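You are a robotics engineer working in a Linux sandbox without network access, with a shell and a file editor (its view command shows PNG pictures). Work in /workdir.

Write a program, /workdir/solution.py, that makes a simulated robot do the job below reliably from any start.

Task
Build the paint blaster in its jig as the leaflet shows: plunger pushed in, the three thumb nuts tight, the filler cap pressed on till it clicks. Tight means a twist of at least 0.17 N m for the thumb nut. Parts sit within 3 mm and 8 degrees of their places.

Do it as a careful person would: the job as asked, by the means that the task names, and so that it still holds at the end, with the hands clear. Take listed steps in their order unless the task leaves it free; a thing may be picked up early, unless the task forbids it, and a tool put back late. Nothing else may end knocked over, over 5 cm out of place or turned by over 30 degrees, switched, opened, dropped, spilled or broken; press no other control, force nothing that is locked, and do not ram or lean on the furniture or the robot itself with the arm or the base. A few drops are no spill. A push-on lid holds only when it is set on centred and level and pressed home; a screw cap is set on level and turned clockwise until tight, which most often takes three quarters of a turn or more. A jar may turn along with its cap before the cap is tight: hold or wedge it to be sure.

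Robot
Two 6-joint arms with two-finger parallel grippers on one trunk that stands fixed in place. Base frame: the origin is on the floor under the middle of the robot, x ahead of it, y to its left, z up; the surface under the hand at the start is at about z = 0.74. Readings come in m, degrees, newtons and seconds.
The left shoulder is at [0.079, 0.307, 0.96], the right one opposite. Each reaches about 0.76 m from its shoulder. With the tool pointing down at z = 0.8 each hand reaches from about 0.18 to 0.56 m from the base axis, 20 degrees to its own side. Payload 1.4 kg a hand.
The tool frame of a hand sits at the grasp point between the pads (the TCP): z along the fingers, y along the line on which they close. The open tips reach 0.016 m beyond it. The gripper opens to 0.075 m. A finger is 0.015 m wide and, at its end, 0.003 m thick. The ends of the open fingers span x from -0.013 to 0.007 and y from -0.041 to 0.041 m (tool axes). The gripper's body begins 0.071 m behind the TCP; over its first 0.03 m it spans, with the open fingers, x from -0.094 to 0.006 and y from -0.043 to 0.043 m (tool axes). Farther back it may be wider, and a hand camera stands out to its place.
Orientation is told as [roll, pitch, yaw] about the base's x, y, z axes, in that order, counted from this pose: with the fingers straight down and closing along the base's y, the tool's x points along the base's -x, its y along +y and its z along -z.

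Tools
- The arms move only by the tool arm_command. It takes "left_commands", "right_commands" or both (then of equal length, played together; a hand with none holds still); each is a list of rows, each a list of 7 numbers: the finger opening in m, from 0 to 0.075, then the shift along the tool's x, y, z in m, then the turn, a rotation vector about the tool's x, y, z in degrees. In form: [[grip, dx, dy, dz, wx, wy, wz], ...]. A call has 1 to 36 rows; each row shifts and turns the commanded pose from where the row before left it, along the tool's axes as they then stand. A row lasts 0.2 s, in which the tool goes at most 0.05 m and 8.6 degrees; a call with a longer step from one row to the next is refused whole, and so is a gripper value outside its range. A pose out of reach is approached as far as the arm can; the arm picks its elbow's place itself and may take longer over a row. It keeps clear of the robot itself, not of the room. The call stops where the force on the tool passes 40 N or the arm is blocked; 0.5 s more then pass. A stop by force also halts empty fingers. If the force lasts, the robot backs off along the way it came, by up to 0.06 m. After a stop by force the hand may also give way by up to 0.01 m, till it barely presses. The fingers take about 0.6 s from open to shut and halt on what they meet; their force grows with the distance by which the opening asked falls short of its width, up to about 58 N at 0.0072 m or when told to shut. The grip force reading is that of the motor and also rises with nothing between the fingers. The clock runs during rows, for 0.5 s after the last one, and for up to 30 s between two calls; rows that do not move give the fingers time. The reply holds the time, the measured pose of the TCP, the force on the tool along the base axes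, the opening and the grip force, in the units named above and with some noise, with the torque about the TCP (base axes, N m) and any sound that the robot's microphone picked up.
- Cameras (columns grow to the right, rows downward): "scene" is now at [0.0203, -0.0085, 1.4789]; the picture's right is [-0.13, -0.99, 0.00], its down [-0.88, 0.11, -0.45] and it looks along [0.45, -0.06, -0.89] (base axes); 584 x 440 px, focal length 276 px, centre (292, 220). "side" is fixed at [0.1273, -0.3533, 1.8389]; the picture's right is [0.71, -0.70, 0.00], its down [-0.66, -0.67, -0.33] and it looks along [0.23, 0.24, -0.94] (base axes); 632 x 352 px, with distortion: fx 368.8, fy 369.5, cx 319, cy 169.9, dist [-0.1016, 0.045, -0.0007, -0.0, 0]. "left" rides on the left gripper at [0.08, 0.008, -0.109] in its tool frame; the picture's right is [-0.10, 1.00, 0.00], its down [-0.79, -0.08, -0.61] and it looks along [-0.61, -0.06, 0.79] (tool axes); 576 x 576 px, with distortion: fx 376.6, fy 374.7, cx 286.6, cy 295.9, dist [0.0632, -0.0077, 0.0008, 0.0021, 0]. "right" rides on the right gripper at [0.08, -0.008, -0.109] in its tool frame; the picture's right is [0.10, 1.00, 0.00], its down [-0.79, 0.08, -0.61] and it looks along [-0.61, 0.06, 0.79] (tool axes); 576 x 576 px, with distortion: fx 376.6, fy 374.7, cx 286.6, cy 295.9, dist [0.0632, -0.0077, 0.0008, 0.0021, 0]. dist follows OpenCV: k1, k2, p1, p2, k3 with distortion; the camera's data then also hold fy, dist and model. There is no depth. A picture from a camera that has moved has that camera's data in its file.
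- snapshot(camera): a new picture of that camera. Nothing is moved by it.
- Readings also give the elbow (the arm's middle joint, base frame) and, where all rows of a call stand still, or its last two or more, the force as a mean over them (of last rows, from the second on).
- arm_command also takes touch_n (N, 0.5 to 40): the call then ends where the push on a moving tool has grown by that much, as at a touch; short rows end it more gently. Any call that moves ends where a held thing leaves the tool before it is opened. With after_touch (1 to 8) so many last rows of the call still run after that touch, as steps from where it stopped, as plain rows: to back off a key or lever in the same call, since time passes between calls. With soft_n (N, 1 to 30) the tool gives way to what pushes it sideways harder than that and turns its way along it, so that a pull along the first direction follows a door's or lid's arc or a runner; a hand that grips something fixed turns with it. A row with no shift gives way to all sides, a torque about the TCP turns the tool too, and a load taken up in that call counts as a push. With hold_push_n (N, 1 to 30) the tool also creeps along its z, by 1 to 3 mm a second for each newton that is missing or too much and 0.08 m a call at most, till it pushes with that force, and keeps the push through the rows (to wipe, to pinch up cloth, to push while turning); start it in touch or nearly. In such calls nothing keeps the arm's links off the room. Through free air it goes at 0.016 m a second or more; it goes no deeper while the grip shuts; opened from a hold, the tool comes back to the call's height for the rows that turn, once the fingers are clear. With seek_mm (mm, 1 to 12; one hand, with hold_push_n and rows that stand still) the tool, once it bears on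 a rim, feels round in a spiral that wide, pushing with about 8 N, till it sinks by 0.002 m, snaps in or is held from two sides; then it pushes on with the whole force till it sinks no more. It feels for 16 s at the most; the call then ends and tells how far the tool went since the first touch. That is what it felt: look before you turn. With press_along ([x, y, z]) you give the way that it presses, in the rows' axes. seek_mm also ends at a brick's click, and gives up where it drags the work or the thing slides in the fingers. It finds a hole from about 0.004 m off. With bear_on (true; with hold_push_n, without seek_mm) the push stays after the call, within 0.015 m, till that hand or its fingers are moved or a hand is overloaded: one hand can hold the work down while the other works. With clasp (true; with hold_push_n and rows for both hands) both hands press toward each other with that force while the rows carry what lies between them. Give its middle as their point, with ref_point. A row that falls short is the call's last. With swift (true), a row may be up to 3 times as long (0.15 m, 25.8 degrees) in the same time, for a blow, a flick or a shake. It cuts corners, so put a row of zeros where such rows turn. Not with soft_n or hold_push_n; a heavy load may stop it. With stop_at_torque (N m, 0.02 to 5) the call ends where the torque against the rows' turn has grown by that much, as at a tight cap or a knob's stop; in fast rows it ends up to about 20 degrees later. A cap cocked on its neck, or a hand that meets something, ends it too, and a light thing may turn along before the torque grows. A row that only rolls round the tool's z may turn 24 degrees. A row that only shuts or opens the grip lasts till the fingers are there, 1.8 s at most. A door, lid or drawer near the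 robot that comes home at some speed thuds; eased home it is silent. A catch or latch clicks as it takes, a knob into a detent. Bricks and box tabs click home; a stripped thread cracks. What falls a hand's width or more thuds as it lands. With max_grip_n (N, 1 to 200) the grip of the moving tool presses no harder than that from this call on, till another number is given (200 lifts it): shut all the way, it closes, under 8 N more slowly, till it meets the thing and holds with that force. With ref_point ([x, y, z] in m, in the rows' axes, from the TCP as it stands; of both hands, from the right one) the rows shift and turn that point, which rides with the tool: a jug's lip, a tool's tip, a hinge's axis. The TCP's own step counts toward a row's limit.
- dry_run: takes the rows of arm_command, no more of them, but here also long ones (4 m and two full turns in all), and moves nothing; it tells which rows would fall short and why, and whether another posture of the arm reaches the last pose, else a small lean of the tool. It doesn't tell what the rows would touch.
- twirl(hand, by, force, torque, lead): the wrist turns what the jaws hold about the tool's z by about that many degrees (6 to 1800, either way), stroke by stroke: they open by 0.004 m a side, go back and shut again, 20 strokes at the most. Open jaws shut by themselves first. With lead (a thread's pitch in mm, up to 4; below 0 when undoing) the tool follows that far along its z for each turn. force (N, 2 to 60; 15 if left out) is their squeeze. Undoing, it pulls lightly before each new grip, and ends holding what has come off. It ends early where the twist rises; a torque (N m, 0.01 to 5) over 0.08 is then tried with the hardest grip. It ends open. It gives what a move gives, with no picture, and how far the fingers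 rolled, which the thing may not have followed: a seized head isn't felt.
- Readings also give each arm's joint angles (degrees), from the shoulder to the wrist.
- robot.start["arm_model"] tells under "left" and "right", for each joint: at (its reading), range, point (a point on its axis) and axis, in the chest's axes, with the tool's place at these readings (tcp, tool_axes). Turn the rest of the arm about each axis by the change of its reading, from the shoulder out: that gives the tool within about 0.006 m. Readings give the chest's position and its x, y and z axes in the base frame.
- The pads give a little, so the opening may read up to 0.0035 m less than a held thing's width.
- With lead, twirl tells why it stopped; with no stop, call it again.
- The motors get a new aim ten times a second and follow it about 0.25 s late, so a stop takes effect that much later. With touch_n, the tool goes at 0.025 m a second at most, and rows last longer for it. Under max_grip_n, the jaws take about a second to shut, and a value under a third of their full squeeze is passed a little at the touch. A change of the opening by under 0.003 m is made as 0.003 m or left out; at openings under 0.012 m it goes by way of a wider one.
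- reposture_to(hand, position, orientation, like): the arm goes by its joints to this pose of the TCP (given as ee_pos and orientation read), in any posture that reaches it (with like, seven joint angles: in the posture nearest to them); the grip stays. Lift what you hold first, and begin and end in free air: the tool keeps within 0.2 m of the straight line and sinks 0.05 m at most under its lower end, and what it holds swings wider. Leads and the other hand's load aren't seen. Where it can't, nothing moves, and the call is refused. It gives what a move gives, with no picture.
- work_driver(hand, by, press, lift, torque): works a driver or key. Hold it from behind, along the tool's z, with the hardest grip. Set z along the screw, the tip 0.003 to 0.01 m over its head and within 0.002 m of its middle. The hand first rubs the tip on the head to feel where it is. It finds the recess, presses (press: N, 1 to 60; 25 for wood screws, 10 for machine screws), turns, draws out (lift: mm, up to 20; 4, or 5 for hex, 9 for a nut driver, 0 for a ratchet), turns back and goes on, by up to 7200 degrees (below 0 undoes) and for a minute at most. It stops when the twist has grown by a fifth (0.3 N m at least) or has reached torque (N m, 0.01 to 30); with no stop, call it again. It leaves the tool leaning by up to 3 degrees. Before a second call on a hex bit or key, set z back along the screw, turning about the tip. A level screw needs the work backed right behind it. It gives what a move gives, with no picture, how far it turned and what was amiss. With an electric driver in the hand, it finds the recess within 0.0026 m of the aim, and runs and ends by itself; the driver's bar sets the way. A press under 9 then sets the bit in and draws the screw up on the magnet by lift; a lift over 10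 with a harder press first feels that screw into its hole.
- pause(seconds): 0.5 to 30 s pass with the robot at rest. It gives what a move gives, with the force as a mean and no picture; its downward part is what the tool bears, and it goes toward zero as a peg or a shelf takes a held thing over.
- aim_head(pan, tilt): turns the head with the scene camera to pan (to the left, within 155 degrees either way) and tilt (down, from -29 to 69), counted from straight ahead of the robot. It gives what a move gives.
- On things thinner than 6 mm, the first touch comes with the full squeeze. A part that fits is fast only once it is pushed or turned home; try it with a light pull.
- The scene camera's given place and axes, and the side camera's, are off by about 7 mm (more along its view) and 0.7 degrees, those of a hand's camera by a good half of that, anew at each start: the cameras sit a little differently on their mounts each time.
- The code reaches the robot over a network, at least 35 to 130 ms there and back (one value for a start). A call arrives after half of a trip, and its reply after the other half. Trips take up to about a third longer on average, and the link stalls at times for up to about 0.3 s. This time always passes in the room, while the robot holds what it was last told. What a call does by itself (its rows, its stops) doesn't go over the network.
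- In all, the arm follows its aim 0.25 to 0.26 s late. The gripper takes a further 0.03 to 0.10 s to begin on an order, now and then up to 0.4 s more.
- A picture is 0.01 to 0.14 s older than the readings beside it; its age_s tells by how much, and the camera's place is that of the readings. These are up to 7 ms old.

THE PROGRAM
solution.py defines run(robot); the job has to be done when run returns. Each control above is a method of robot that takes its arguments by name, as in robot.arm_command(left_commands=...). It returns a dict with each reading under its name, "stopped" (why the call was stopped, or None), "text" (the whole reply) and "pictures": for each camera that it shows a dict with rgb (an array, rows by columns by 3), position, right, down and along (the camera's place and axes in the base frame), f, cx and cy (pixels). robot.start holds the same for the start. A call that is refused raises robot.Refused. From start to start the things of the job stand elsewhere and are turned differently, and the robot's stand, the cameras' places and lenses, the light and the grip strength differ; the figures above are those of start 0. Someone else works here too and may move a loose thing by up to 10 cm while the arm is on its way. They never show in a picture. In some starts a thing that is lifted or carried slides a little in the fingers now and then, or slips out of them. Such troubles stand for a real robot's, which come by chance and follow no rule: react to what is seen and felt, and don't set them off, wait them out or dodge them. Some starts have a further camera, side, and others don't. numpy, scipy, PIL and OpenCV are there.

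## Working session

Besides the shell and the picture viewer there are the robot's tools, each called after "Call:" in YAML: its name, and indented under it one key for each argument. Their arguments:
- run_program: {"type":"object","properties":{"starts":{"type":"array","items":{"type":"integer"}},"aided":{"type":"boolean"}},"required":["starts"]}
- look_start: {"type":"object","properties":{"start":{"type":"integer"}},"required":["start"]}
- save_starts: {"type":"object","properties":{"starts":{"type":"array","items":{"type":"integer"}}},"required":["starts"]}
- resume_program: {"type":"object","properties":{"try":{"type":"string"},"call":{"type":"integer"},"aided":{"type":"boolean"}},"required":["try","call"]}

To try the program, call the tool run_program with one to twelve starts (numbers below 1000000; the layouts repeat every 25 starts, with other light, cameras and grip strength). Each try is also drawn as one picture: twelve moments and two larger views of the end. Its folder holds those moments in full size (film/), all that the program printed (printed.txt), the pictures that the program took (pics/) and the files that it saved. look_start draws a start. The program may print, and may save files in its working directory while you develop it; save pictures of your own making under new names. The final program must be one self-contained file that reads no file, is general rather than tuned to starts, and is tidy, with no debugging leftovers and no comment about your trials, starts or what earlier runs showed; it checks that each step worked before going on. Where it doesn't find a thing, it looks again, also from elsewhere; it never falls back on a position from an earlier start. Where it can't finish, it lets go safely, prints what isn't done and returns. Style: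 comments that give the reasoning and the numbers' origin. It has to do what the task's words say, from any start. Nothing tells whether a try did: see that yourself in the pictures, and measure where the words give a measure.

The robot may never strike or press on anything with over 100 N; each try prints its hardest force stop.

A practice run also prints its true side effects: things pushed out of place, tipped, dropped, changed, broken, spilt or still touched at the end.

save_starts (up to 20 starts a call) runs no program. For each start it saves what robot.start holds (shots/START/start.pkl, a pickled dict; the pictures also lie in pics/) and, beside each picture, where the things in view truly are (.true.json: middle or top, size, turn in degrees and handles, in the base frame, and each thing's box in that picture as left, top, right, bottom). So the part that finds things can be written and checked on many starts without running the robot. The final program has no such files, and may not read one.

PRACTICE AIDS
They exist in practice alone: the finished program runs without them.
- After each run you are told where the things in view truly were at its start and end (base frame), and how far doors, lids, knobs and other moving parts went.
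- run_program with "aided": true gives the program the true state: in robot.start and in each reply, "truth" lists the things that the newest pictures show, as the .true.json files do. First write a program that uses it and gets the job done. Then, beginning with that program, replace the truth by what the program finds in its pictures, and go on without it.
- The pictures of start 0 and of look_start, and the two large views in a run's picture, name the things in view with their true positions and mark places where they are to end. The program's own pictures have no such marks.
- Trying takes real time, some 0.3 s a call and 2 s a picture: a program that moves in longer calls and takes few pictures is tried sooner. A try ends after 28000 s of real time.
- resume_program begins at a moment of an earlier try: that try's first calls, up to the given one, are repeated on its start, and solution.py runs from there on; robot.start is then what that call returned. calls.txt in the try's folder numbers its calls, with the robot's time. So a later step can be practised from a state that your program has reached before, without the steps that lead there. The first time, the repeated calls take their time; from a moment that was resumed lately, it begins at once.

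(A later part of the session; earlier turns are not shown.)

```bash
cd /workdir; cat src/g_plan.py src/i_job.py
```

```text
# ---------------------------------------------------------------------------------------------
# Planning grasps. Pointing down, a hand reaches only 490 mm from its foot, and parts lie up to
# 700 away; so the fingers may lean about the line on which they close, which leaves the pads flat.
# ---------------------------------------------------------------------------------------------
LEANS = (0, 10, 20, 28, 35, 41, 46, -12, -24)      # beyond 46 degrees the camera meets the table
STROKE = 48.0       # the plunger is laid into the muzzle's notch with its tip 5 mm short of the cylinder
SWING = 60.0        # the hand swings this many degrees to either side as it turns a nut


class Grasp:
    """A way to hold a part: T is the tool's pose in the part's frame, pivot the middle between the pads."""

    def __init__(self, kind, grip, yaw, lean, along):
        x, y, _, self.width, tips, bear, _ = grip
        T = tool_at((0, 0, 0), 0, lean)
        pad = apply(T, [(u, 0, z) for z in np.arange(16, -9, -1.0)
                        for u in np.arange(6, np.interp(-z, (-16, 8), (-4.9, -26.7)), -1.0)])
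        bearing = pad[pad[:, 2] - pad[:, 2].min() < 2 * (bear - tips)]
        self.pivot = flat(x, y, tips, yaw) @ shift(along)
        self.T = self.pivot @ shift(-bearing[:, 0].mean(), 0, -pad[:, 2].min()) @ T
        self.cost = (lean / 32) ** 2 + abs(along) / 40 + 0.5 * kind.grips.index(grip) + 0.2 * (lean < 0)
        self.lean = lean  # dev

    def opening(self, spare):
        return min(self.width + spare, WIDE)


@functools.cache
def grasps_of(kind):
    """The grasps in which the open fingers touch no other piece of the part, nor the camera the table."""
    grasps = [Grasp(kind, grip, yaw, lean, along) for grip in kind.grips for lean in LEANS for along in grip[6]
              for yaw in (range(0, kind.period or 1, 20) if grip[2] is None else (grip[2] - 90, grip[2] + 90))]
    return [g for g in grasps if clearance((hand_shape(round(g.opening(6))), g.T), [(kind.shape, np.eye(4))]) >= 1
            and lowest([(hand_shape(0, 'body wrist'), g.T)]) > 10]


def alike(kind, T):
    """The poses in which a part fills the same space as at T."""
    return np.array([T @ turn(Z, a) for a in range(0, 360, kind.period or 15)])


def strain(arm, T):
    """A cost for working at each of the poses and 50 mm above it; infinite out of reach."""
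    slack = np.minimum(arm.slack(T), arm.slack(shift(z=50) @ T))
    return np.where(slack < 0, np.inf, 1.5 * np.maximum(0.0, 1 - slack / 14) ** 2)


class Hold:
    """An arm with a grasp on a part at T, and how much wider than the part the fingers may open there."""

    def __init__(self, arm, grasp, T, spare, cost=0.0):
        self.arm, self.grasp, self.T, self.spare, self.cost = arm, grasp, T, spare, cost


def stations(kind):
    """The poses that a part passes in the jig, seen from its seat."""
    if kind is PLUNGER:
        return np.array([shift(STROKE), np.eye(4)])
    if kind is NUT:
        return np.array([turn(Z, a) for a in np.linspace(SWING, -SWING, 5)])
    return np.eye(4)[None]


def holds(bench, part, T, seated=False, among=None):
    """The cheapest hold on the part at T for each pair of arm and grasp that has one."""
    kind, found = part.kind, {}
    path, turned = stations(kind) if seated else np.eye(4)[None], alike(kind, T)
    # In the jig the fingers only have to let go; on the table they need room for error.
    openings = [(0, 14 if kind is NUT else 4, 0)] if seated else [(0, 22, 4), (0.3, 14, 3), (0.7, 9, 1), (2.5, 6, 0)]
    for arm, grasp in among or [(a, g) for a in bench.arms for g in grasps_of(kind)]:
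        costs, best = strain(arm, turned[:, None] @ path @ grasp.T).max(1) + bench.misses[arm, grasp], np.inf
        for k in np.argsort(costs):
            for extra, spare, need in openings:
                if costs[k] + extra < best:
                    room = min(bench.room(arm, S, grasp.opening(spare), part) for S in turned[k] @ path @ grasp.T)
                    cost = costs[k] + extra + max(0, 3 - room) / 4
                    if room >= need and cost < best:
                        # An awkward grasp matters more in the jig than on the table.
                        best, found[arm, grasp] = cost, Hold(arm, grasp, turned[k], spare, cost + seated * grasp.cost / 2)
    return found


def free_spots(bench, part):
    """Places on the table with room round them."""
    spots = apply(bench.jig, [(x, y, -BOARD) for x in range(-400, 621, 20) for y in range(-130, 231, 20)])
    room = np.min([-shape.depth_of(apply(inv(T), spots + (0, 0, 4)))
                   for shape, T in bench.bodies(but=part) + [bench.leaflet]], axis=0)
    return spots[room > 0.4 * part.kind.shape.radius + 26]


def staging(bench, part, takings, seatings):
    """The cheapest way to lay the part down where it can be taken for its seat: (cost, taking, laying)."""
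    def various(holds):
        """The cheapest of each arm, lean and direction."""
        ranked = sorted(holds, key=lambda h: -h.cost - h.grasp.cost)
        best = {(h.arm, *np.round(h.grasp.T[:3, :3], 2).flat): h for h in ranked}
        return sorted(best.values(), key=lambda h: h.cost + h.grasp.cost)[:40]

    kind, firsts, ends = part.kind, various(takings.values()), various(seatings.values())
    if not firsts:
        return np.inf, None, None
    # The arm that seats the part may also take it in another way and turn it once more.
    if ends[0].arm is not firsts[0].arm:
        ends += various([Hold(ends[0].arm, g, None, 0, ends[0].cost + ends[0].grasp.cost + 1.5) for g in grasps_of(kind)])
    spots = np.array([shift(*spot) for spot in free_spots(bench, part)]).reshape(-1, 1, 4, 4)
    places = spots @ np.array([turn(Z, a) for a in range(0, 360, 20)]) @ shift(*-kind.shape.middle[:2]) @ kind.lies
    lay = np.dstack([strain(h.arm, places @ inv(part.T) @ h.T @ h.grasp.T) + h.cost + h.grasp.cost / 2 for h in firsts])
    retake = np.dstack([strain(h.arm, places @ h.grasp.T) + h.cost + h.grasp.cost for h in ends])
    retake = retake if kind.period else retake.min(1, keepdims=True).repeat(places.shape[1], 1)
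    # Short ways are best, and the hand is cramped within 300 mm of the robot's middle.
    way = np.linalg.norm(spots[..., :3, 3] - part.middle, axis=-1) / 1500 + np.maximum(300 - spots[..., 0, 3], 0) / 100
    costs, best = way + lay.min(2) + retake.min(2), (np.inf, None, None)
    for k in zip(*np.unravel_index(np.argsort(costs, None)[:1500], costs.shape)):
        if costs[k] >= best[0] - 0.1:
            break
        first, end = firsts[lay[k].argmin()], ends[retake[k].argmin()]
        laid = places[k] @ inv(part.T) @ first.T
        if (bench.space(part, places[k]) >= 13
                and bench.room(first.arm, laid @ first.grasp.T, first.grasp.opening(14), part) >= 4):
            for then in holds(bench, part, places[k], among=[(end.arm, end.grasp)]).values():
                if costs[k] + then.cost / 2 < best[0]:
                    best = costs[k] + then.cost / 2, first, Hold(first.arm, first.grasp, laid, 14)
    return best


def plan(bench, part, seatings):
    """(cost, taking, setting down): straight to the part's seat, or first to a handier place on the table."""
    takings = holds(bench, part, part.T)
    best = min([(takings[key].cost + end.cost + end.grasp.cost, takings[key], end)
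                for key, end in seatings.items() if key in takings], key=lambda p: p[0], default=(np.inf, None, None))
    # Laying a part down and taking it again is as much trouble as a lean of 40 degrees.
    if best[0] > min(h.cost + h.grasp.cost for h in seatings.values()) + 1.6:
        cost, first, end = staging(bench, part, takings, seatings)
        if cost + 1.5 < best[0]:
            return cost + 1.5, first, end
    return best


# ---------------------------------------------------------------------------------------------
# A part that no hand can take is first slid over the table: pinched askew, or pulled with the
# tips of the shut fingers, which reach about 50 mm farther than any grasp.
# ---------------------------------------------------------------------------------------------
def handiness(bench, part, T):
    """About how many degrees the joints have to spare in the handiest grasp; steep ones count most."""
    grasps = grasps_of(part.kind)
    tools, costs = alike(part.kind, T)[:, None] @ np.array([g.T for g in grasps]), np.array([g.cost for g in grasps])
    cramped = max(300 - apply(T, part.kind.shape.middle)[0], 0) / 4
    return max((np.minimum(arm.slack(tools), 15) - 6 * costs).max() for arm in bench.arms) - cramped


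def feasible(bench, part, tools, openings, costs):
    """The cheapest few (arm, tool pose, opening) with which a hand comes down clear of everything."""
    costs = np.array([costs + strain(arm, tools) for arm in bench.arms])
    found = []
    for a, k in zip(*np.unravel_index(np.argsort(costs, None)[:3000], costs.shape)):
        if costs[a, k] == np.inf or len(found) == 12:
            break
        hand = hand_shape(round(openings[k])), tools[k]
        if (clearance(hand, [part.body]) >= 2 and lowest([hand]) > TABLE + 1
                and bench.room(bench.arms[a], tools[k], openings[k], part) >= 3):
            found.append((bench.arms[a], tools[k], openings[k]))
    return found


def pinches(bench, part):
    """Grasps turned about the vertical, and tilted about the pads' width with the lower finger kept up."""
    found = []
    for grasp in grasps_of(part.kind):
        for skew in (0, 20, -20, 40, -40) if part.kind.period else (0,):
            opening = min((grasp.width + 12 * abs(np.sin(np.radians(skew)))) / np.cos(np.radians(skew)) + 14, WIDE)
            for tilt in (0, 12, -12):
                G = grasp.pivot @ turn(Z, skew) @ turn(X, tilt) @ inv(grasp.pivot) @ grasp.T
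                G = shift(z=max(2 - lowest([(hand_shape(round(opening), 'fingers'), G)]), 0)) @ G
                found += [(T @ G, opening, grasp.cost + abs(skew) / 30 + abs(tilt) / 12) for T in alike(part.kind, part.T)]
    return feasible(bench, part, *map(np.array, zip(*found)))


def hooks(bench, part, way):
    """The shut fingers just behind an edge that lets them push the part that way."""
    steps = np.arange(-part.kind.shape.radius - 5, part.kind.shape.radius + 5, 4)
    grid = part.middle + [(x, y, 0) for x in steps for y in steps]
    edge = floor(grid + 6 * way, bench.bodies())
    grid[:, 2] = np.maximum(floor(grid, bench.bodies()) + 2.5, edge - 7)
    grid = grid[(edge > grid[:, 2] + 4) & (edge > floor(grid + 6 * way, bench.bodies(but=part)))]
    # A push far from the middle mostly turns the part.
    aside = np.abs((grid - part.middle) @ np.cross(Z, way)) / 8
    tools, costs = [], []
    for yaw, lean, roll in itertools.product(range(-180, 180, 30), (0, 20, 35, 46), (0, 20, -20, 35, -35, 45, -45, 54, -54)):
        T = tool_at((0, 0, 0), yaw, lean, roll)
        V = apply(T, hand_shape(0).verts)
        tip = V[V[:, 2] < V[:, 2].min() + 0.5].mean(0)
        if lowest([(hand_shape(0, 'body wrist'), T)]) > tip[2] + 6:
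            for behind in (4, 9, 15):
                tools += [shift(*p) @ T for p in grid - behind * way - tip]
                costs += list(aside + behind / 10 + (np.degrees(np.arccos(-T[2, 2])) / 35) ** 2)
    return feasible(bench, part, np.array(tools), np.zeros(len(tools)), np.array(costs)) if tools else []


def plan_nudge(bench, part):
    """(arm, tool pose, opening, the motions that the part goes through) for the most helpful nudge."""
    def motions(heading, far, angle):
        way = apply(turn(Z, heading), X)
        return [shift(*part.middle + share * far * way) @ turn(Z, share * angle) @ shift(*-part.middle)
                for share in np.linspace(0, 1, 6)[1:]]

    def gain(move):
        return handiness(bench, part, motions(*move)[-1] @ part.T) - move[1] / 50 - abs(move[2]) / 40 - now

    pinched, need, now = pinches(bench, part), min(9, bench.space(part, part.T)), handiness(bench, part, part.T)
    hooked = functools.cache(lambda heading: hooks(bench, part, apply(turn(Z, heading), X)))
    moves = [(heading, far, angle) for heading in range(0, 360, 30) for far in (0, 30, 60, 100) if far or not heading
             for angle in ((0, 25, -25, 50, -50) if pinched and part.kind.period else (0,)) if far or angle]
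    for move in sorted(moves, key=gain, reverse=True):
        path = motions(*move)
        if all(bench.space(part, M @ part.T) >= need for M in path):
            for arm, T, opening in pinched or hooked(move[0]):
                if all(strain(arm, M @ T) < np.inf and bench.room(arm, M @ T, opening, part) >= 3 for M in path):
                    say('nudge', part.kind.name, move, gain(move), opening)  # dev
                    return arm, T, opening, path
    raise Failed(f'the {part.kind.name} is out of reach')
# ---------------------------------------------------------------------------------------------
# The job.
# ---------------------------------------------------------------------------------------------
def free_hands(bench):
    """Lays down what a hand still holds, and brings both hands up clear."""
    for arm in bench.arms:
        if part := arm.load:
            part.T = arm.tool @ arm.held
        if arm.holding:
            arm.move(shift(z=40) @ arm.tool, free=False)
            part.T = arm.tool @ arm.held
            mine = {(arm, arm.grasp): Hold(arm, arm.grasp, part.T, 14)}
            if laying := staging(bench, part, mine, mine)[2]:
                lay_down(bench, part, laying)
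        elif part:
            # What has slipped out lies somewhere below.
            part.T = shift(z=floor(part.middle[None], bench.stands)[0] - lowest([part.body])) @ part.T
        if arm.load or lowest([(hand_shape(round(arm.width)), arm.tool)]) < CRUISE - 5:
            let_go(arm, 10)


def install(bench, kind, seat):
    """Brings a part of that kind to its seat, whatever has to be looked for or tried again on the way."""
    doubtful, trouble = None, False
    for _ in range(14):
        try:
            if trouble:
                free_hands(bench)
            if doubtful or not bench.loose(kind):
                locate(bench, kind, doubtful)
            doubtful, trouble = None, False
            seatings = holds(bench, bench.loose(kind)[0], seat, seated=True)
            if not seatings:
                raise Failed(f'no hand can set the {kind.name} in its place')
            (_, first, end), part = min(((plan(bench, p, seatings), p) for p in bench.loose(kind)), key=lambda v: v[0][0])
            doubtful = part
            if first is None:
                nudge(bench, part)
                continue
            say('PLAN', kind.name, first.arm.name, first.grasp.lean, first.grasp.width, end in seatings.values())  # dev
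            take(bench, part, first)
            lift(bench, first.arm)
            if end in seatings.values():
                return set_in(bench, part, end)
            lay_down(bench, part, end)
            doubtful = None
        except Again as why:
            print(f'{kind.name}: {why}; trying again')
            say('AGAIN', kind.name, why)  # dev
            doubtful, trouble = None if isinstance(why, Replan) else doubtful, True
    raise Failed(f'the {kind.name} could not be fitted')


def run(robot):
    bench = Bench(robot)
    steps = [(kind, kind.seats[ORDER[:i].count(kind)]) for i, kind in enumerate(ORDER)]
    done = False
    try:
        for arm in bench.arms:
            bench.park(arm)
        bench.find_jig()
        survey(bench, ORDER)
        while steps:
            keep_state(bench, 14 - len(steps))  # dev
            install(bench, steps[0][0], bench.jig @ steps[0][1])
            steps.pop(0)
        # The plunger is the one part that the cover doesn't hold.
        plunger = next(p for p in bench.parts if p.kind is PLUNGER and p.seated)
        done = set_right(bench, bench.nearest(plunger.middle), plunger, 2.8)
    except (Again, Failed, robot.Refused) as why:
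        print(f'Stopped: {why}')
    try:
        free_hands(bench)
        for arm in bench.arms:
            bench.park(arm)
    except (Again, robot.Refused) as why:
        print(f'The hands could not be drawn back: {why}')
    if steps:
        print('Not fitted: ' + ', '.join(kind.name for kind, _ in steps))
    else:
        print('The blaster is built.' if done else 'All parts are fitted, but the plunger is not seen in its place.')
```

```bash
cd /workdir; cat src/h_handle.py
```

```text
# ---------------------------------------------------------------------------------------------
# Taking and setting down. The arms yield by about 2.5 mm to a newton, so a few mm of overtravel
# are a light touch, and a part finds its way down a lead-in by itself.
# ---------------------------------------------------------------------------------------------
def approach(bench, part, arm, G, opening):
    """Brings the hand just above its pose G in the part's frame, and sees twice where the part is."""
    bench.make_way(arm)
    arm.opening = opening
    bench.travel(arm, shift(z=50) @ part.T @ G)
    for rise, reach in ((22, 12), (0, 4)):
        pic = bench.look(arm)
        # A part in the jig has just been seen from two sides, which is better than one look among the others.
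        if not part.seated:
            fit = refit(bench, pic, part, reach)
            say('take', part.kind.name, rise, fit.score, small(inv(part.T) @ blend([fit])))  # dev
            if fit.score < 0.3:
                raise Again(f'the {part.kind.name} is not where it was')
            part.put(blend([fit]))
            if arm.slack(part.T @ G) < -2.5:
                raise Replan(f'the {part.kind.name} is beyond this grasp')
        if rise:
            arm.move(shift(z=rise) @ part.T @ G)


def touch_down(bench, part, arm, G):
    """A touch on the flat top beside the part tells the hand's height better than the pictures do."""
    goal, fingers = part.T @ G, hand_shape(round(arm.width), 'fingers roots body')
    V = apply(goal, fingers.verts)
    tips = V[V[:, 2] < V[:, 2].min() + 0.5]
    under = floor(np.vstack([tips + d for d in (4 * X, 4 * Y, -4 * X, -4 * Y)]), bench.bodies())
    down = shift(z=under.max() - tips[0, 2]) @ goal
    if np.ptp(under) > 1 or clearance((fingers, shift(z=3) @ down), bench.bodies()) < 2:
        return
    for depth in (6, 13):
        arm.move(shift(z=-depth) @ down, mm=5, free=False)
        # Friction alone holds the hand up to 3 mm above its aim.
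        if (miss := arm.tool[2, 3] - down[2, 3]) > 3 - depth:
            break
    # The lowest part is 11 mm high.
    if miss > 9:
        raise Again('the fingers came down on something')
    before = arm.tool
    arm.touched(under.max())
    # The part was seen from the hand, so it shifts with it.
    part.put(shift(*(arm.tool - before)[:3, 3]) @ part.T)


def take(bench, part, hold):
    """Grips the part. Its pose in the tool frame is kept as arm.held."""
    arm, grasp, kind = hold.arm, hold.grasp, part.kind
    G = inv(part.T) @ hold.T @ grasp.T
    approach(bench, part, arm, G, grasp.opening(hold.spare))
    bench.misses[arm, grasp] += 1
    touch_down(bench, part, arm, G)
    goal = part.T @ G
    for _ in range(3):
        arm.move(goal, mm=10)
        say('at', small(inv(goal) @ arm.tool))  # dev
        if abs(arm.tool[2, 3] - goal[2, 3]) < 1.2:
            break
    if arm.tool[2, 3] > goal[2, 3] + 3.5:
        raise Again(f'the fingers came down on the {kind.name}')
    arm.fingers(0, max_grip_n=kind.squeeze)
    say('width', arm.width, grasp.width)  # dev
    # The opening reads up to 3.5 mm less than the thing is wide.
    if abs(arm.width - grasp.width + 1) > 4:
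        raise Again(f'the fingers missed the {kind.name}')
    bench.misses[arm, grasp] -= 1
    # The fingers centre and square the part between them; along the pads it stays where it lay.
    error = untwist(inv(arm.tool) @ goal) * (1, 0, 1, 0.5, 1, 0.5)
    arm.load, arm.grasp, arm.held = part, grasp, twist(error) @ inv(grasp.T)
    part.seated = False


def lift(bench, arm):
    arm.move(shift(z=30) @ arm.tool)
    check_load(bench, arm, fresh=True)


def check_load(bench, arm, fresh=False):
    """Sees how the load lies in the fingers.

    The first view has the plainest background; later ones replace it only if the load has slid,
    and never for the spring, through which the background shows.
    """
    part = arm.load
    if not arm.holding:
        raise Again(f'the {part.kind.name} has slipped out')
    pic = bench.look(arm)
    tool = pic.cam @ inv(arm.seat())
    if fresh or not part.kind.shape.rough:
        frame = flat(*tool[:3, 3], yaw_of(tool @ turn(Z, 90)) + 90)
        others = [pic.hand] + bench.bodies(but=part)
        near, wide = (Fit(pic, part.kind.shape, tool @ arm.held, spread_of((mm, 0.7, mm / 1.5), (0.3, pitch, 1.5)),
                          reach, others, frame) for mm, pitch, reach in ((1.5, 0.05, 5), (4, 2, 16)))
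        say('held', near.score, small(inv(frame) @ blend([near]) @ inv(tool @ arm.held) @ frame), wide.score, small(inv(frame) @ blend([wide]) @ inv(tool @ arm.held) @ frame), arm.width, pic.fixed)  # dev
        fit = wide if wide.score > near.score + 0.1 else near
        T = blend([fit])
        if fit.score > 0.3 and (fresh or fit is wide or gap(T, tool @ arm.held)[0] > 1.5):
            arm.held = inv(tool) @ T
    part.T = tool @ arm.held


def let_go(arm, spare):
    # The strain is taken out of the arm first, or the hand would jump as the fingers open.
    arm.move(arm.tool, free=False)
    width = arm.width
    for _ in range(3):
        arm.fingers(width + spare + 1)
        if arm.width > min(width + 2.5, WIDE - 3):
            break
        # Tips that are stuck in a pocket would lift the shell by it. Shut, they come out with the part.
        say('STUCK', arm.width, width)  # dev
        arm.fingers(0)
        arm.move(shift(z=3) @ arm.tool, free=False)
    arm.load = None
    arm.move(shift(z=45) @ arm.tool)


def lay_down(bench, part, hold):
    arm = hold.arm
    bench.travel(arm, shift(z=15) @ hold.T @ inv(arm.held))
    arm.move(hold.T @ inv(arm.held), mm=6, push=-2 * Z)
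    say('laid', small(inv(hold.T) @ arm.tool @ arm.held), arm.force)  # dev
    part.level = TABLE
    part.put(arm.tool @ arm.held)
    let_go(arm, hold.spare)


def nudge(bench, part):
    """Slides the part over the table to where it is easier to take."""
    if bench.on_jig(part.kind, part.T):
        raise Failed(f'the {part.kind.name} lies on the jig where no hand can take it')
    arm, T, opening, path = plan_nudge(bench, part)
    G = inv(part.T) @ T
    approach(bench, part, arm, G, opening)
    touch_down(bench, part, arm, G)
    T = part.T @ G
    arm.move(T, mm=8, free=False)
    if opening:
        arm.fingers(0, max_grip_n=20)
    arm.move([M @ T for M in path], mm=10, degrees=5, free=False)
    part.T = path[-1] @ part.T
    if opening:
        arm.fingers(max(opening, arm.width + 10))
    arm.move(shift(z=45) @ arm.tool)


def hover(bench, arm, T, rim):
    """Brings the load by sight to 3 mm above the rim that it would land on if it missed T."""
    bench.travel(arm, shift(z=rim + 25) @ T @ inv(arm.held))
    check_load(bench, arm)
    T = shift(z=rim + 3) @ T
    for _ in range(3):
        arm.move(T @ inv(arm.held), mm=10)
        check_load(bench, arm)
        say('off', small(inv(T) @ arm.load.T))  # dev
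        if np.linalg.norm((arm.load.T - T)[:2, 3]) < 2.5:
            break


def offset(arm, T):
    """Where the load is, seen from the pose T."""
    return (inv(T) @ arm.tool @ arm.held)[:3, 3]


def ring(radius, u=X, v=Y):
    """Shifts that go once and a little more round a circle and end at its middle."""
    return [shift(*radius * (u * np.cos(a) + v * np.sin(a))) for a in np.arange(15) * np.pi / 6] + [np.eye(4)]


def feel_in(arm, T, enough, radii=(2, 3.5, 5, 6.5, 8)):
    """Lowers the load to T; where it lands on a rim, it is slid round in widening circles.

    The joints' friction swallows the first 3 mm of a circle. Gives the height that is left.
    """
    radii, goal = list(radii), T @ inv(arm.held)
    while (before := offset(arm, T)[2]) > enough:
        arm.move(shift(z=max(before - 6, -3)) @ goal, mm=2.5, free=False)
        say('down', small(inv(T) @ arm.tool @ arm.held), arm.force)  # dev
        if (height := offset(arm, T)[2]) > max(before - 1.5, enough):
            if not radii:
                break
            arm.move([shift(z=height - 1) @ S @ goal for S in ring(radii.pop(0))], mm=2.5, push=-1.5 * Z)
            say('ring', radii, small(inv(T) @ arm.tool @ arm.held), arm.force)  # dev
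    return offset(arm, T)[2]


# ---------------------------------------------------------------------------------------------
# Fitting. Each routine starts with the part in the hand and ends with the hand clear above it.
# ---------------------------------------------------------------------------------------------
def drop_in(bench, arm, T):
    kind = arm.load.kind
    hover(bench, arm, T, kind.rim)
    # The height is felt to about 1 mm, so in the shallowest pockets the search is kept short.
    height = feel_in(arm, T, min(kind.rim / 2, 2.5), (2, 3.5, 5, 6.5, 8) if kind.rim > 4 else (2, 3.5, 5))
    if height > 3.5:
        raise Again(f'the {kind.name} does not go down')
    arm.move([shift(z=height - 1) @ S @ T @ inv(arm.held) for S in ring(1.5)], mm=2.5, push=-3 * Z)
    say('push', small(inv(T) @ arm.tool @ arm.held), arm.force)  # dev
    let_go(arm, 4)


def slide(arm, T):
    """Slides the plunger along the bore to T, which lies 3 mm short of where it would bottom.

    The hand aims a little low all the way: a rod that rides high lifts the cylinder out of its pocket.
    """
    lead, radii, low = 0.0, [2, 3.5, 5], shift(z=-2) @ T
    for _ in range(14):
        left = offset(arm, T)[0]
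        say('slide', small(inv(T) @ arm.tool @ arm.held), arm.force)  # dev
        if abs(left) < 0.8:
            return
        arm.move(low @ shift(max(left - 14, lead)) @ inv(arm.held), mm=4, free=False)
        now = offset(arm, T)[0]
        if now < 5:
            lead = np.clip(lead - 0.7 * now, -6, 6)
        elif now > left - 3:
            # The tip has met the cylinder's face beside the bore.
            if not radii:
                break
            arm.move([low @ shift(now - 5) @ S @ inv(arm.held) for S in ring(radii.pop(0), Y, Z)], mm=2.5, free=False)
    if offset(arm, T)[0] > 5:
        arm.move(T @ shift(STROKE) @ inv(arm.held), mm=6, free=False)
        raise Again('the plunger does not go in')


def slide_in(bench, arm, T):
    """The plunger is laid into the muzzle's notch, which guides it into the bore."""
    hover(bench, arm, T @ shift(STROKE), PLUNGER.rim)
    feel_in(arm, T @ shift(STROKE), 1.5, (2, 3.5))
    slide(arm, T)
    let_go(arm, 10)


def screw_on(bench, arm, T):
    """Runs a nut down its stud stroke by stroke and tightens it."""
    def arc(start, end, z=1.0):
        return [shift(z=z) @ T @ turn(Z, a) @ inv(arm.held) for a in np.linspace(start, end, int(abs(start - end) / 10) + 2)]

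    def stroke(*legs, **options):
        """Gives the twist on the nut and how far the pads are off its middle; they roll off it if it stands."""
        with contextlib.suppress(Again):
            arm.move(*legs, free=False, **options)
        say('nut', small(inv(T) @ arm.tool @ arm.held), arm.force, arm.moment + np.cross(arm.tool[:3, 3] - T[:3, 3], arm.force) / 1000, arm.width)  # dev
        return np.r_[(arm.moment + np.cross(arm.tool[:3, 3] - T[:3, 3], arm.force) / 1000)[2], offset(arm, T)[:2]]

    # The nut drops over the stud's end and meets the thread 9 mm above its seat.
    top = shift(z=9) @ T @ turn(Z, SWING)
    hover(bench, arm, top, NUT.rim - 9)
    if feel_in(arm, top, 2) > 3:
        raise Again('the thumb nut does not go on its stud')
    arm.move(arc(SWING, -SWING, 8), push=-2 * Z)
    wide, at, free, firm = arm.width + 14, -SWING, [], 0
    arm.load = None
    # The 9 mm take some 19 strokes of 120 degrees. They are fast till the nut shows signs of standing.
    for _ in range(21):
        free.append(stroke(wide, arc(at, SWING), 0, arc(SWING, -SWING), degrees=24, swift=True, max_grip_n=30))
        more = free[-1] - np.median(free, axis=0)
        if len(free) > 14 and (more[0] > 0.14 or np.hypot(*more[1:]) > 4):
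            break
    # The twist reads true to about 0.05 N m, so it has to read 0.21 three times. The pads slip
    # at about 0.01 N m for each N of grip, which keeps the thread safe.
    for grip in (36, 36, 38, 40, 42, 45, 48, 52, 56, 56):
        stroke(wide, arc(at, SWING), 0, degrees=24, swift=True, max_grip_n=grip)
        for at in np.arange(SWING - 15, -SWING - 1, -15):
            more = stroke(arc(at + 15, at)) - np.median(free, axis=0)
            firm += more[0] > 0.21
            if firm == 3:
                say('TIGHT', len(free), grip)  # dev
                return let_go(arm, 14)
            if np.hypot(*more[1:]) > 7:
                break
    raise Failed('a thumb nut does not get tight')


def press_on(bench, arm, T):
    """Sets the cap on the tank's neck and presses, harder and harder, till the microphone hears it snap."""
    hover(bench, arm, T, CAP.rim)
    height = feel_in(arm, T, 4)
    if height > 5:
        raise Again('the filler cap does not go on')
    arm.heard = ''
    # The pads carry about as much as they grip, and the robot stops a push at 40 N.
    arm.fingers(0, max_grip_n=55)
    for force in (12, 18, 24, 30, 35, 40, 45):
        arm.move(shift(z=height) @ T @ inv(arm.held), push=-force * Z)
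        say('press', force, small(inv(T) @ arm.tool @ arm.held), arm.force, arm.heard)  # dev
        if 'snap' in arm.heard or 'click' in arm.heard:
            arm.move(T @ inv(arm.held), free=False)
            return let_go(arm, 8)
    raise Again('the filler cap does not click')


# ---------------------------------------------------------------------------------------------
# Checking what has been fitted.
# ---------------------------------------------------------------------------------------------
def presence(bench, pic, part):
    """The share of the part's pixels whose hue is nearer to its own than to that of what lies behind it."""
    px = pic.pixels(apply(part.T, part.kind.shape.skin))
    px = px[pic.inside(px)][:2000]
    if not len(px):
        return 0.0
    bodies = [(shape, inv(pic.cam) @ T) for shape, T in [part.body, pic.hand] + bench.bodies(but=part)]
    here, gone = (tones(0.6 * PAINT_RGB[cast(some, pic.rays(px))[2]])[:, 1:] for some in (bodies, bodies[1:]))
    seen, change = tones(sample(pic.layer(0.6), px[None])[0])[:, 1:], here - gone
    telling = np.linalg.norm(change, axis=1) > 0.3
    return (((seen - (here + gone) / 2) * change).sum(1)[telling] > 0).sum() / (telling.sum() + 1)


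def misplaced(bench, arm, part, limit):
    """Where the seated part is seen, if its views agree that it is that many mm or 6 degrees off; else None."""
    kind, T, seen, shown = part.kind, part.T, [], 0.0
    middle = T @ shift(*kind.patch if kind is PLUNGER else kind.shape.middle)
    # The plunger's depth shows best from the side. It can only slide, and rolls onto a flat of its 12-sided rod.
    angles = np.array([0, 25]) - arm.bearing(middle[:3, 3]) if kind is PLUNGER else (None, 50, -50)
    spread = spread_of((4, 0.8, 0.5), (3, 0.5, 1)) if kind is PLUNGER else spread_of((3, 3, 0.3), (2, 2, 4))
    for angle in angles:
        pic = bench.look(arm) if angle is None else bench.visit(arm, middle[:3, 3], 200, angle)
        if not pic:
            continue
        fit = max((Fit(pic, kind.shape, middle @ turn(X, roll) @ inv(middle) @ T, spread, 11,
                       [pic.hand] + bench.bodies(but=part), middle)
                   for roll in ((0, 15, -15) if kind is PLUNGER else (0,))), key=lambda f: f.score)
        off = untwist(inv(middle) @ fit.T @ inv(T) @ middle)
        say('RESULT', kind.name, fit.score, presence(bench, pic, part), off * (1, 1, 1, 57.3, 57.3, 57.3), pic.fixed)  # dev
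        seen.append(np.r_[off[:2], np.degrees(off[5])] * (1, kind is not PLUNGER, kind.period > 0))
        shown = max(shown, presence(bench, pic, part))
        x, y, turned = np.mean(seen, axis=0)
        if shown > 0.35 and np.hypot(x, y) < limit and abs(turned) < 6:
            return None
    if shown <= 0.35 or np.hypot(x, y) > (15 if kind is PLUNGER else 6):
        raise Again(f'the {kind.name} is not in its place')
    return middle @ flat(x, y, 0, turned) @ inv(middle) @ T


FITTING = {PLUNGER: slide_in, NUT: screw_on, CAP: press_on}


def set_right(bench, arm, part, limit):
    """Takes a seated part again and fits it anew, twice at the most, while it is seen out of place."""
    kind, T = part.kind, part.T
    for more in (0.4, 0.8, None):
        seen = misplaced(bench, arm, part, limit)
        if seen is None or more is None:
            return seen is None
        say('REDO', kind.name)  # dev
        hold = min(holds(bench, part, T, seated=True).values(), key=lambda h: h.cost + h.grasp.cost, default=None)
        if hold is None:
            return False
        arm, limit, part.T = hold.arm, limit + more, seen
        take(bench, part, Hold(arm, hold.grasp, seen @ inv(T) @ hold.T, 9))
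        if kind is PLUNGER:
            slide(arm, T)
            let_go(arm, 10)
        else:
            lift(bench, arm)
            drop_in(bench, arm, hold.T)
        part.T, part.seated = T, True


def set_in(bench, part, hold):
    """Fits the part that the hand holds, and checks it. Nut and cap have told by feel and sound."""
    FITTING.get(part.kind, drop_in)(bench, hold.arm, hold.T)
    part.T, part.seated, part.level = hold.T, True, None
    # The spring's outline is vague by 3 mm; the plunger needs a margin, as it creeps while the nuts are turned.
    limit = {PLUNGER: 1.4, SPRING: 4.5}.get(part.kind, 2.6)
    if part.kind not in (NUT, CAP) and not set_right(bench, hold.arm, part, limit):
        print(f'The {part.kind.name} may not sit quite right.')
```

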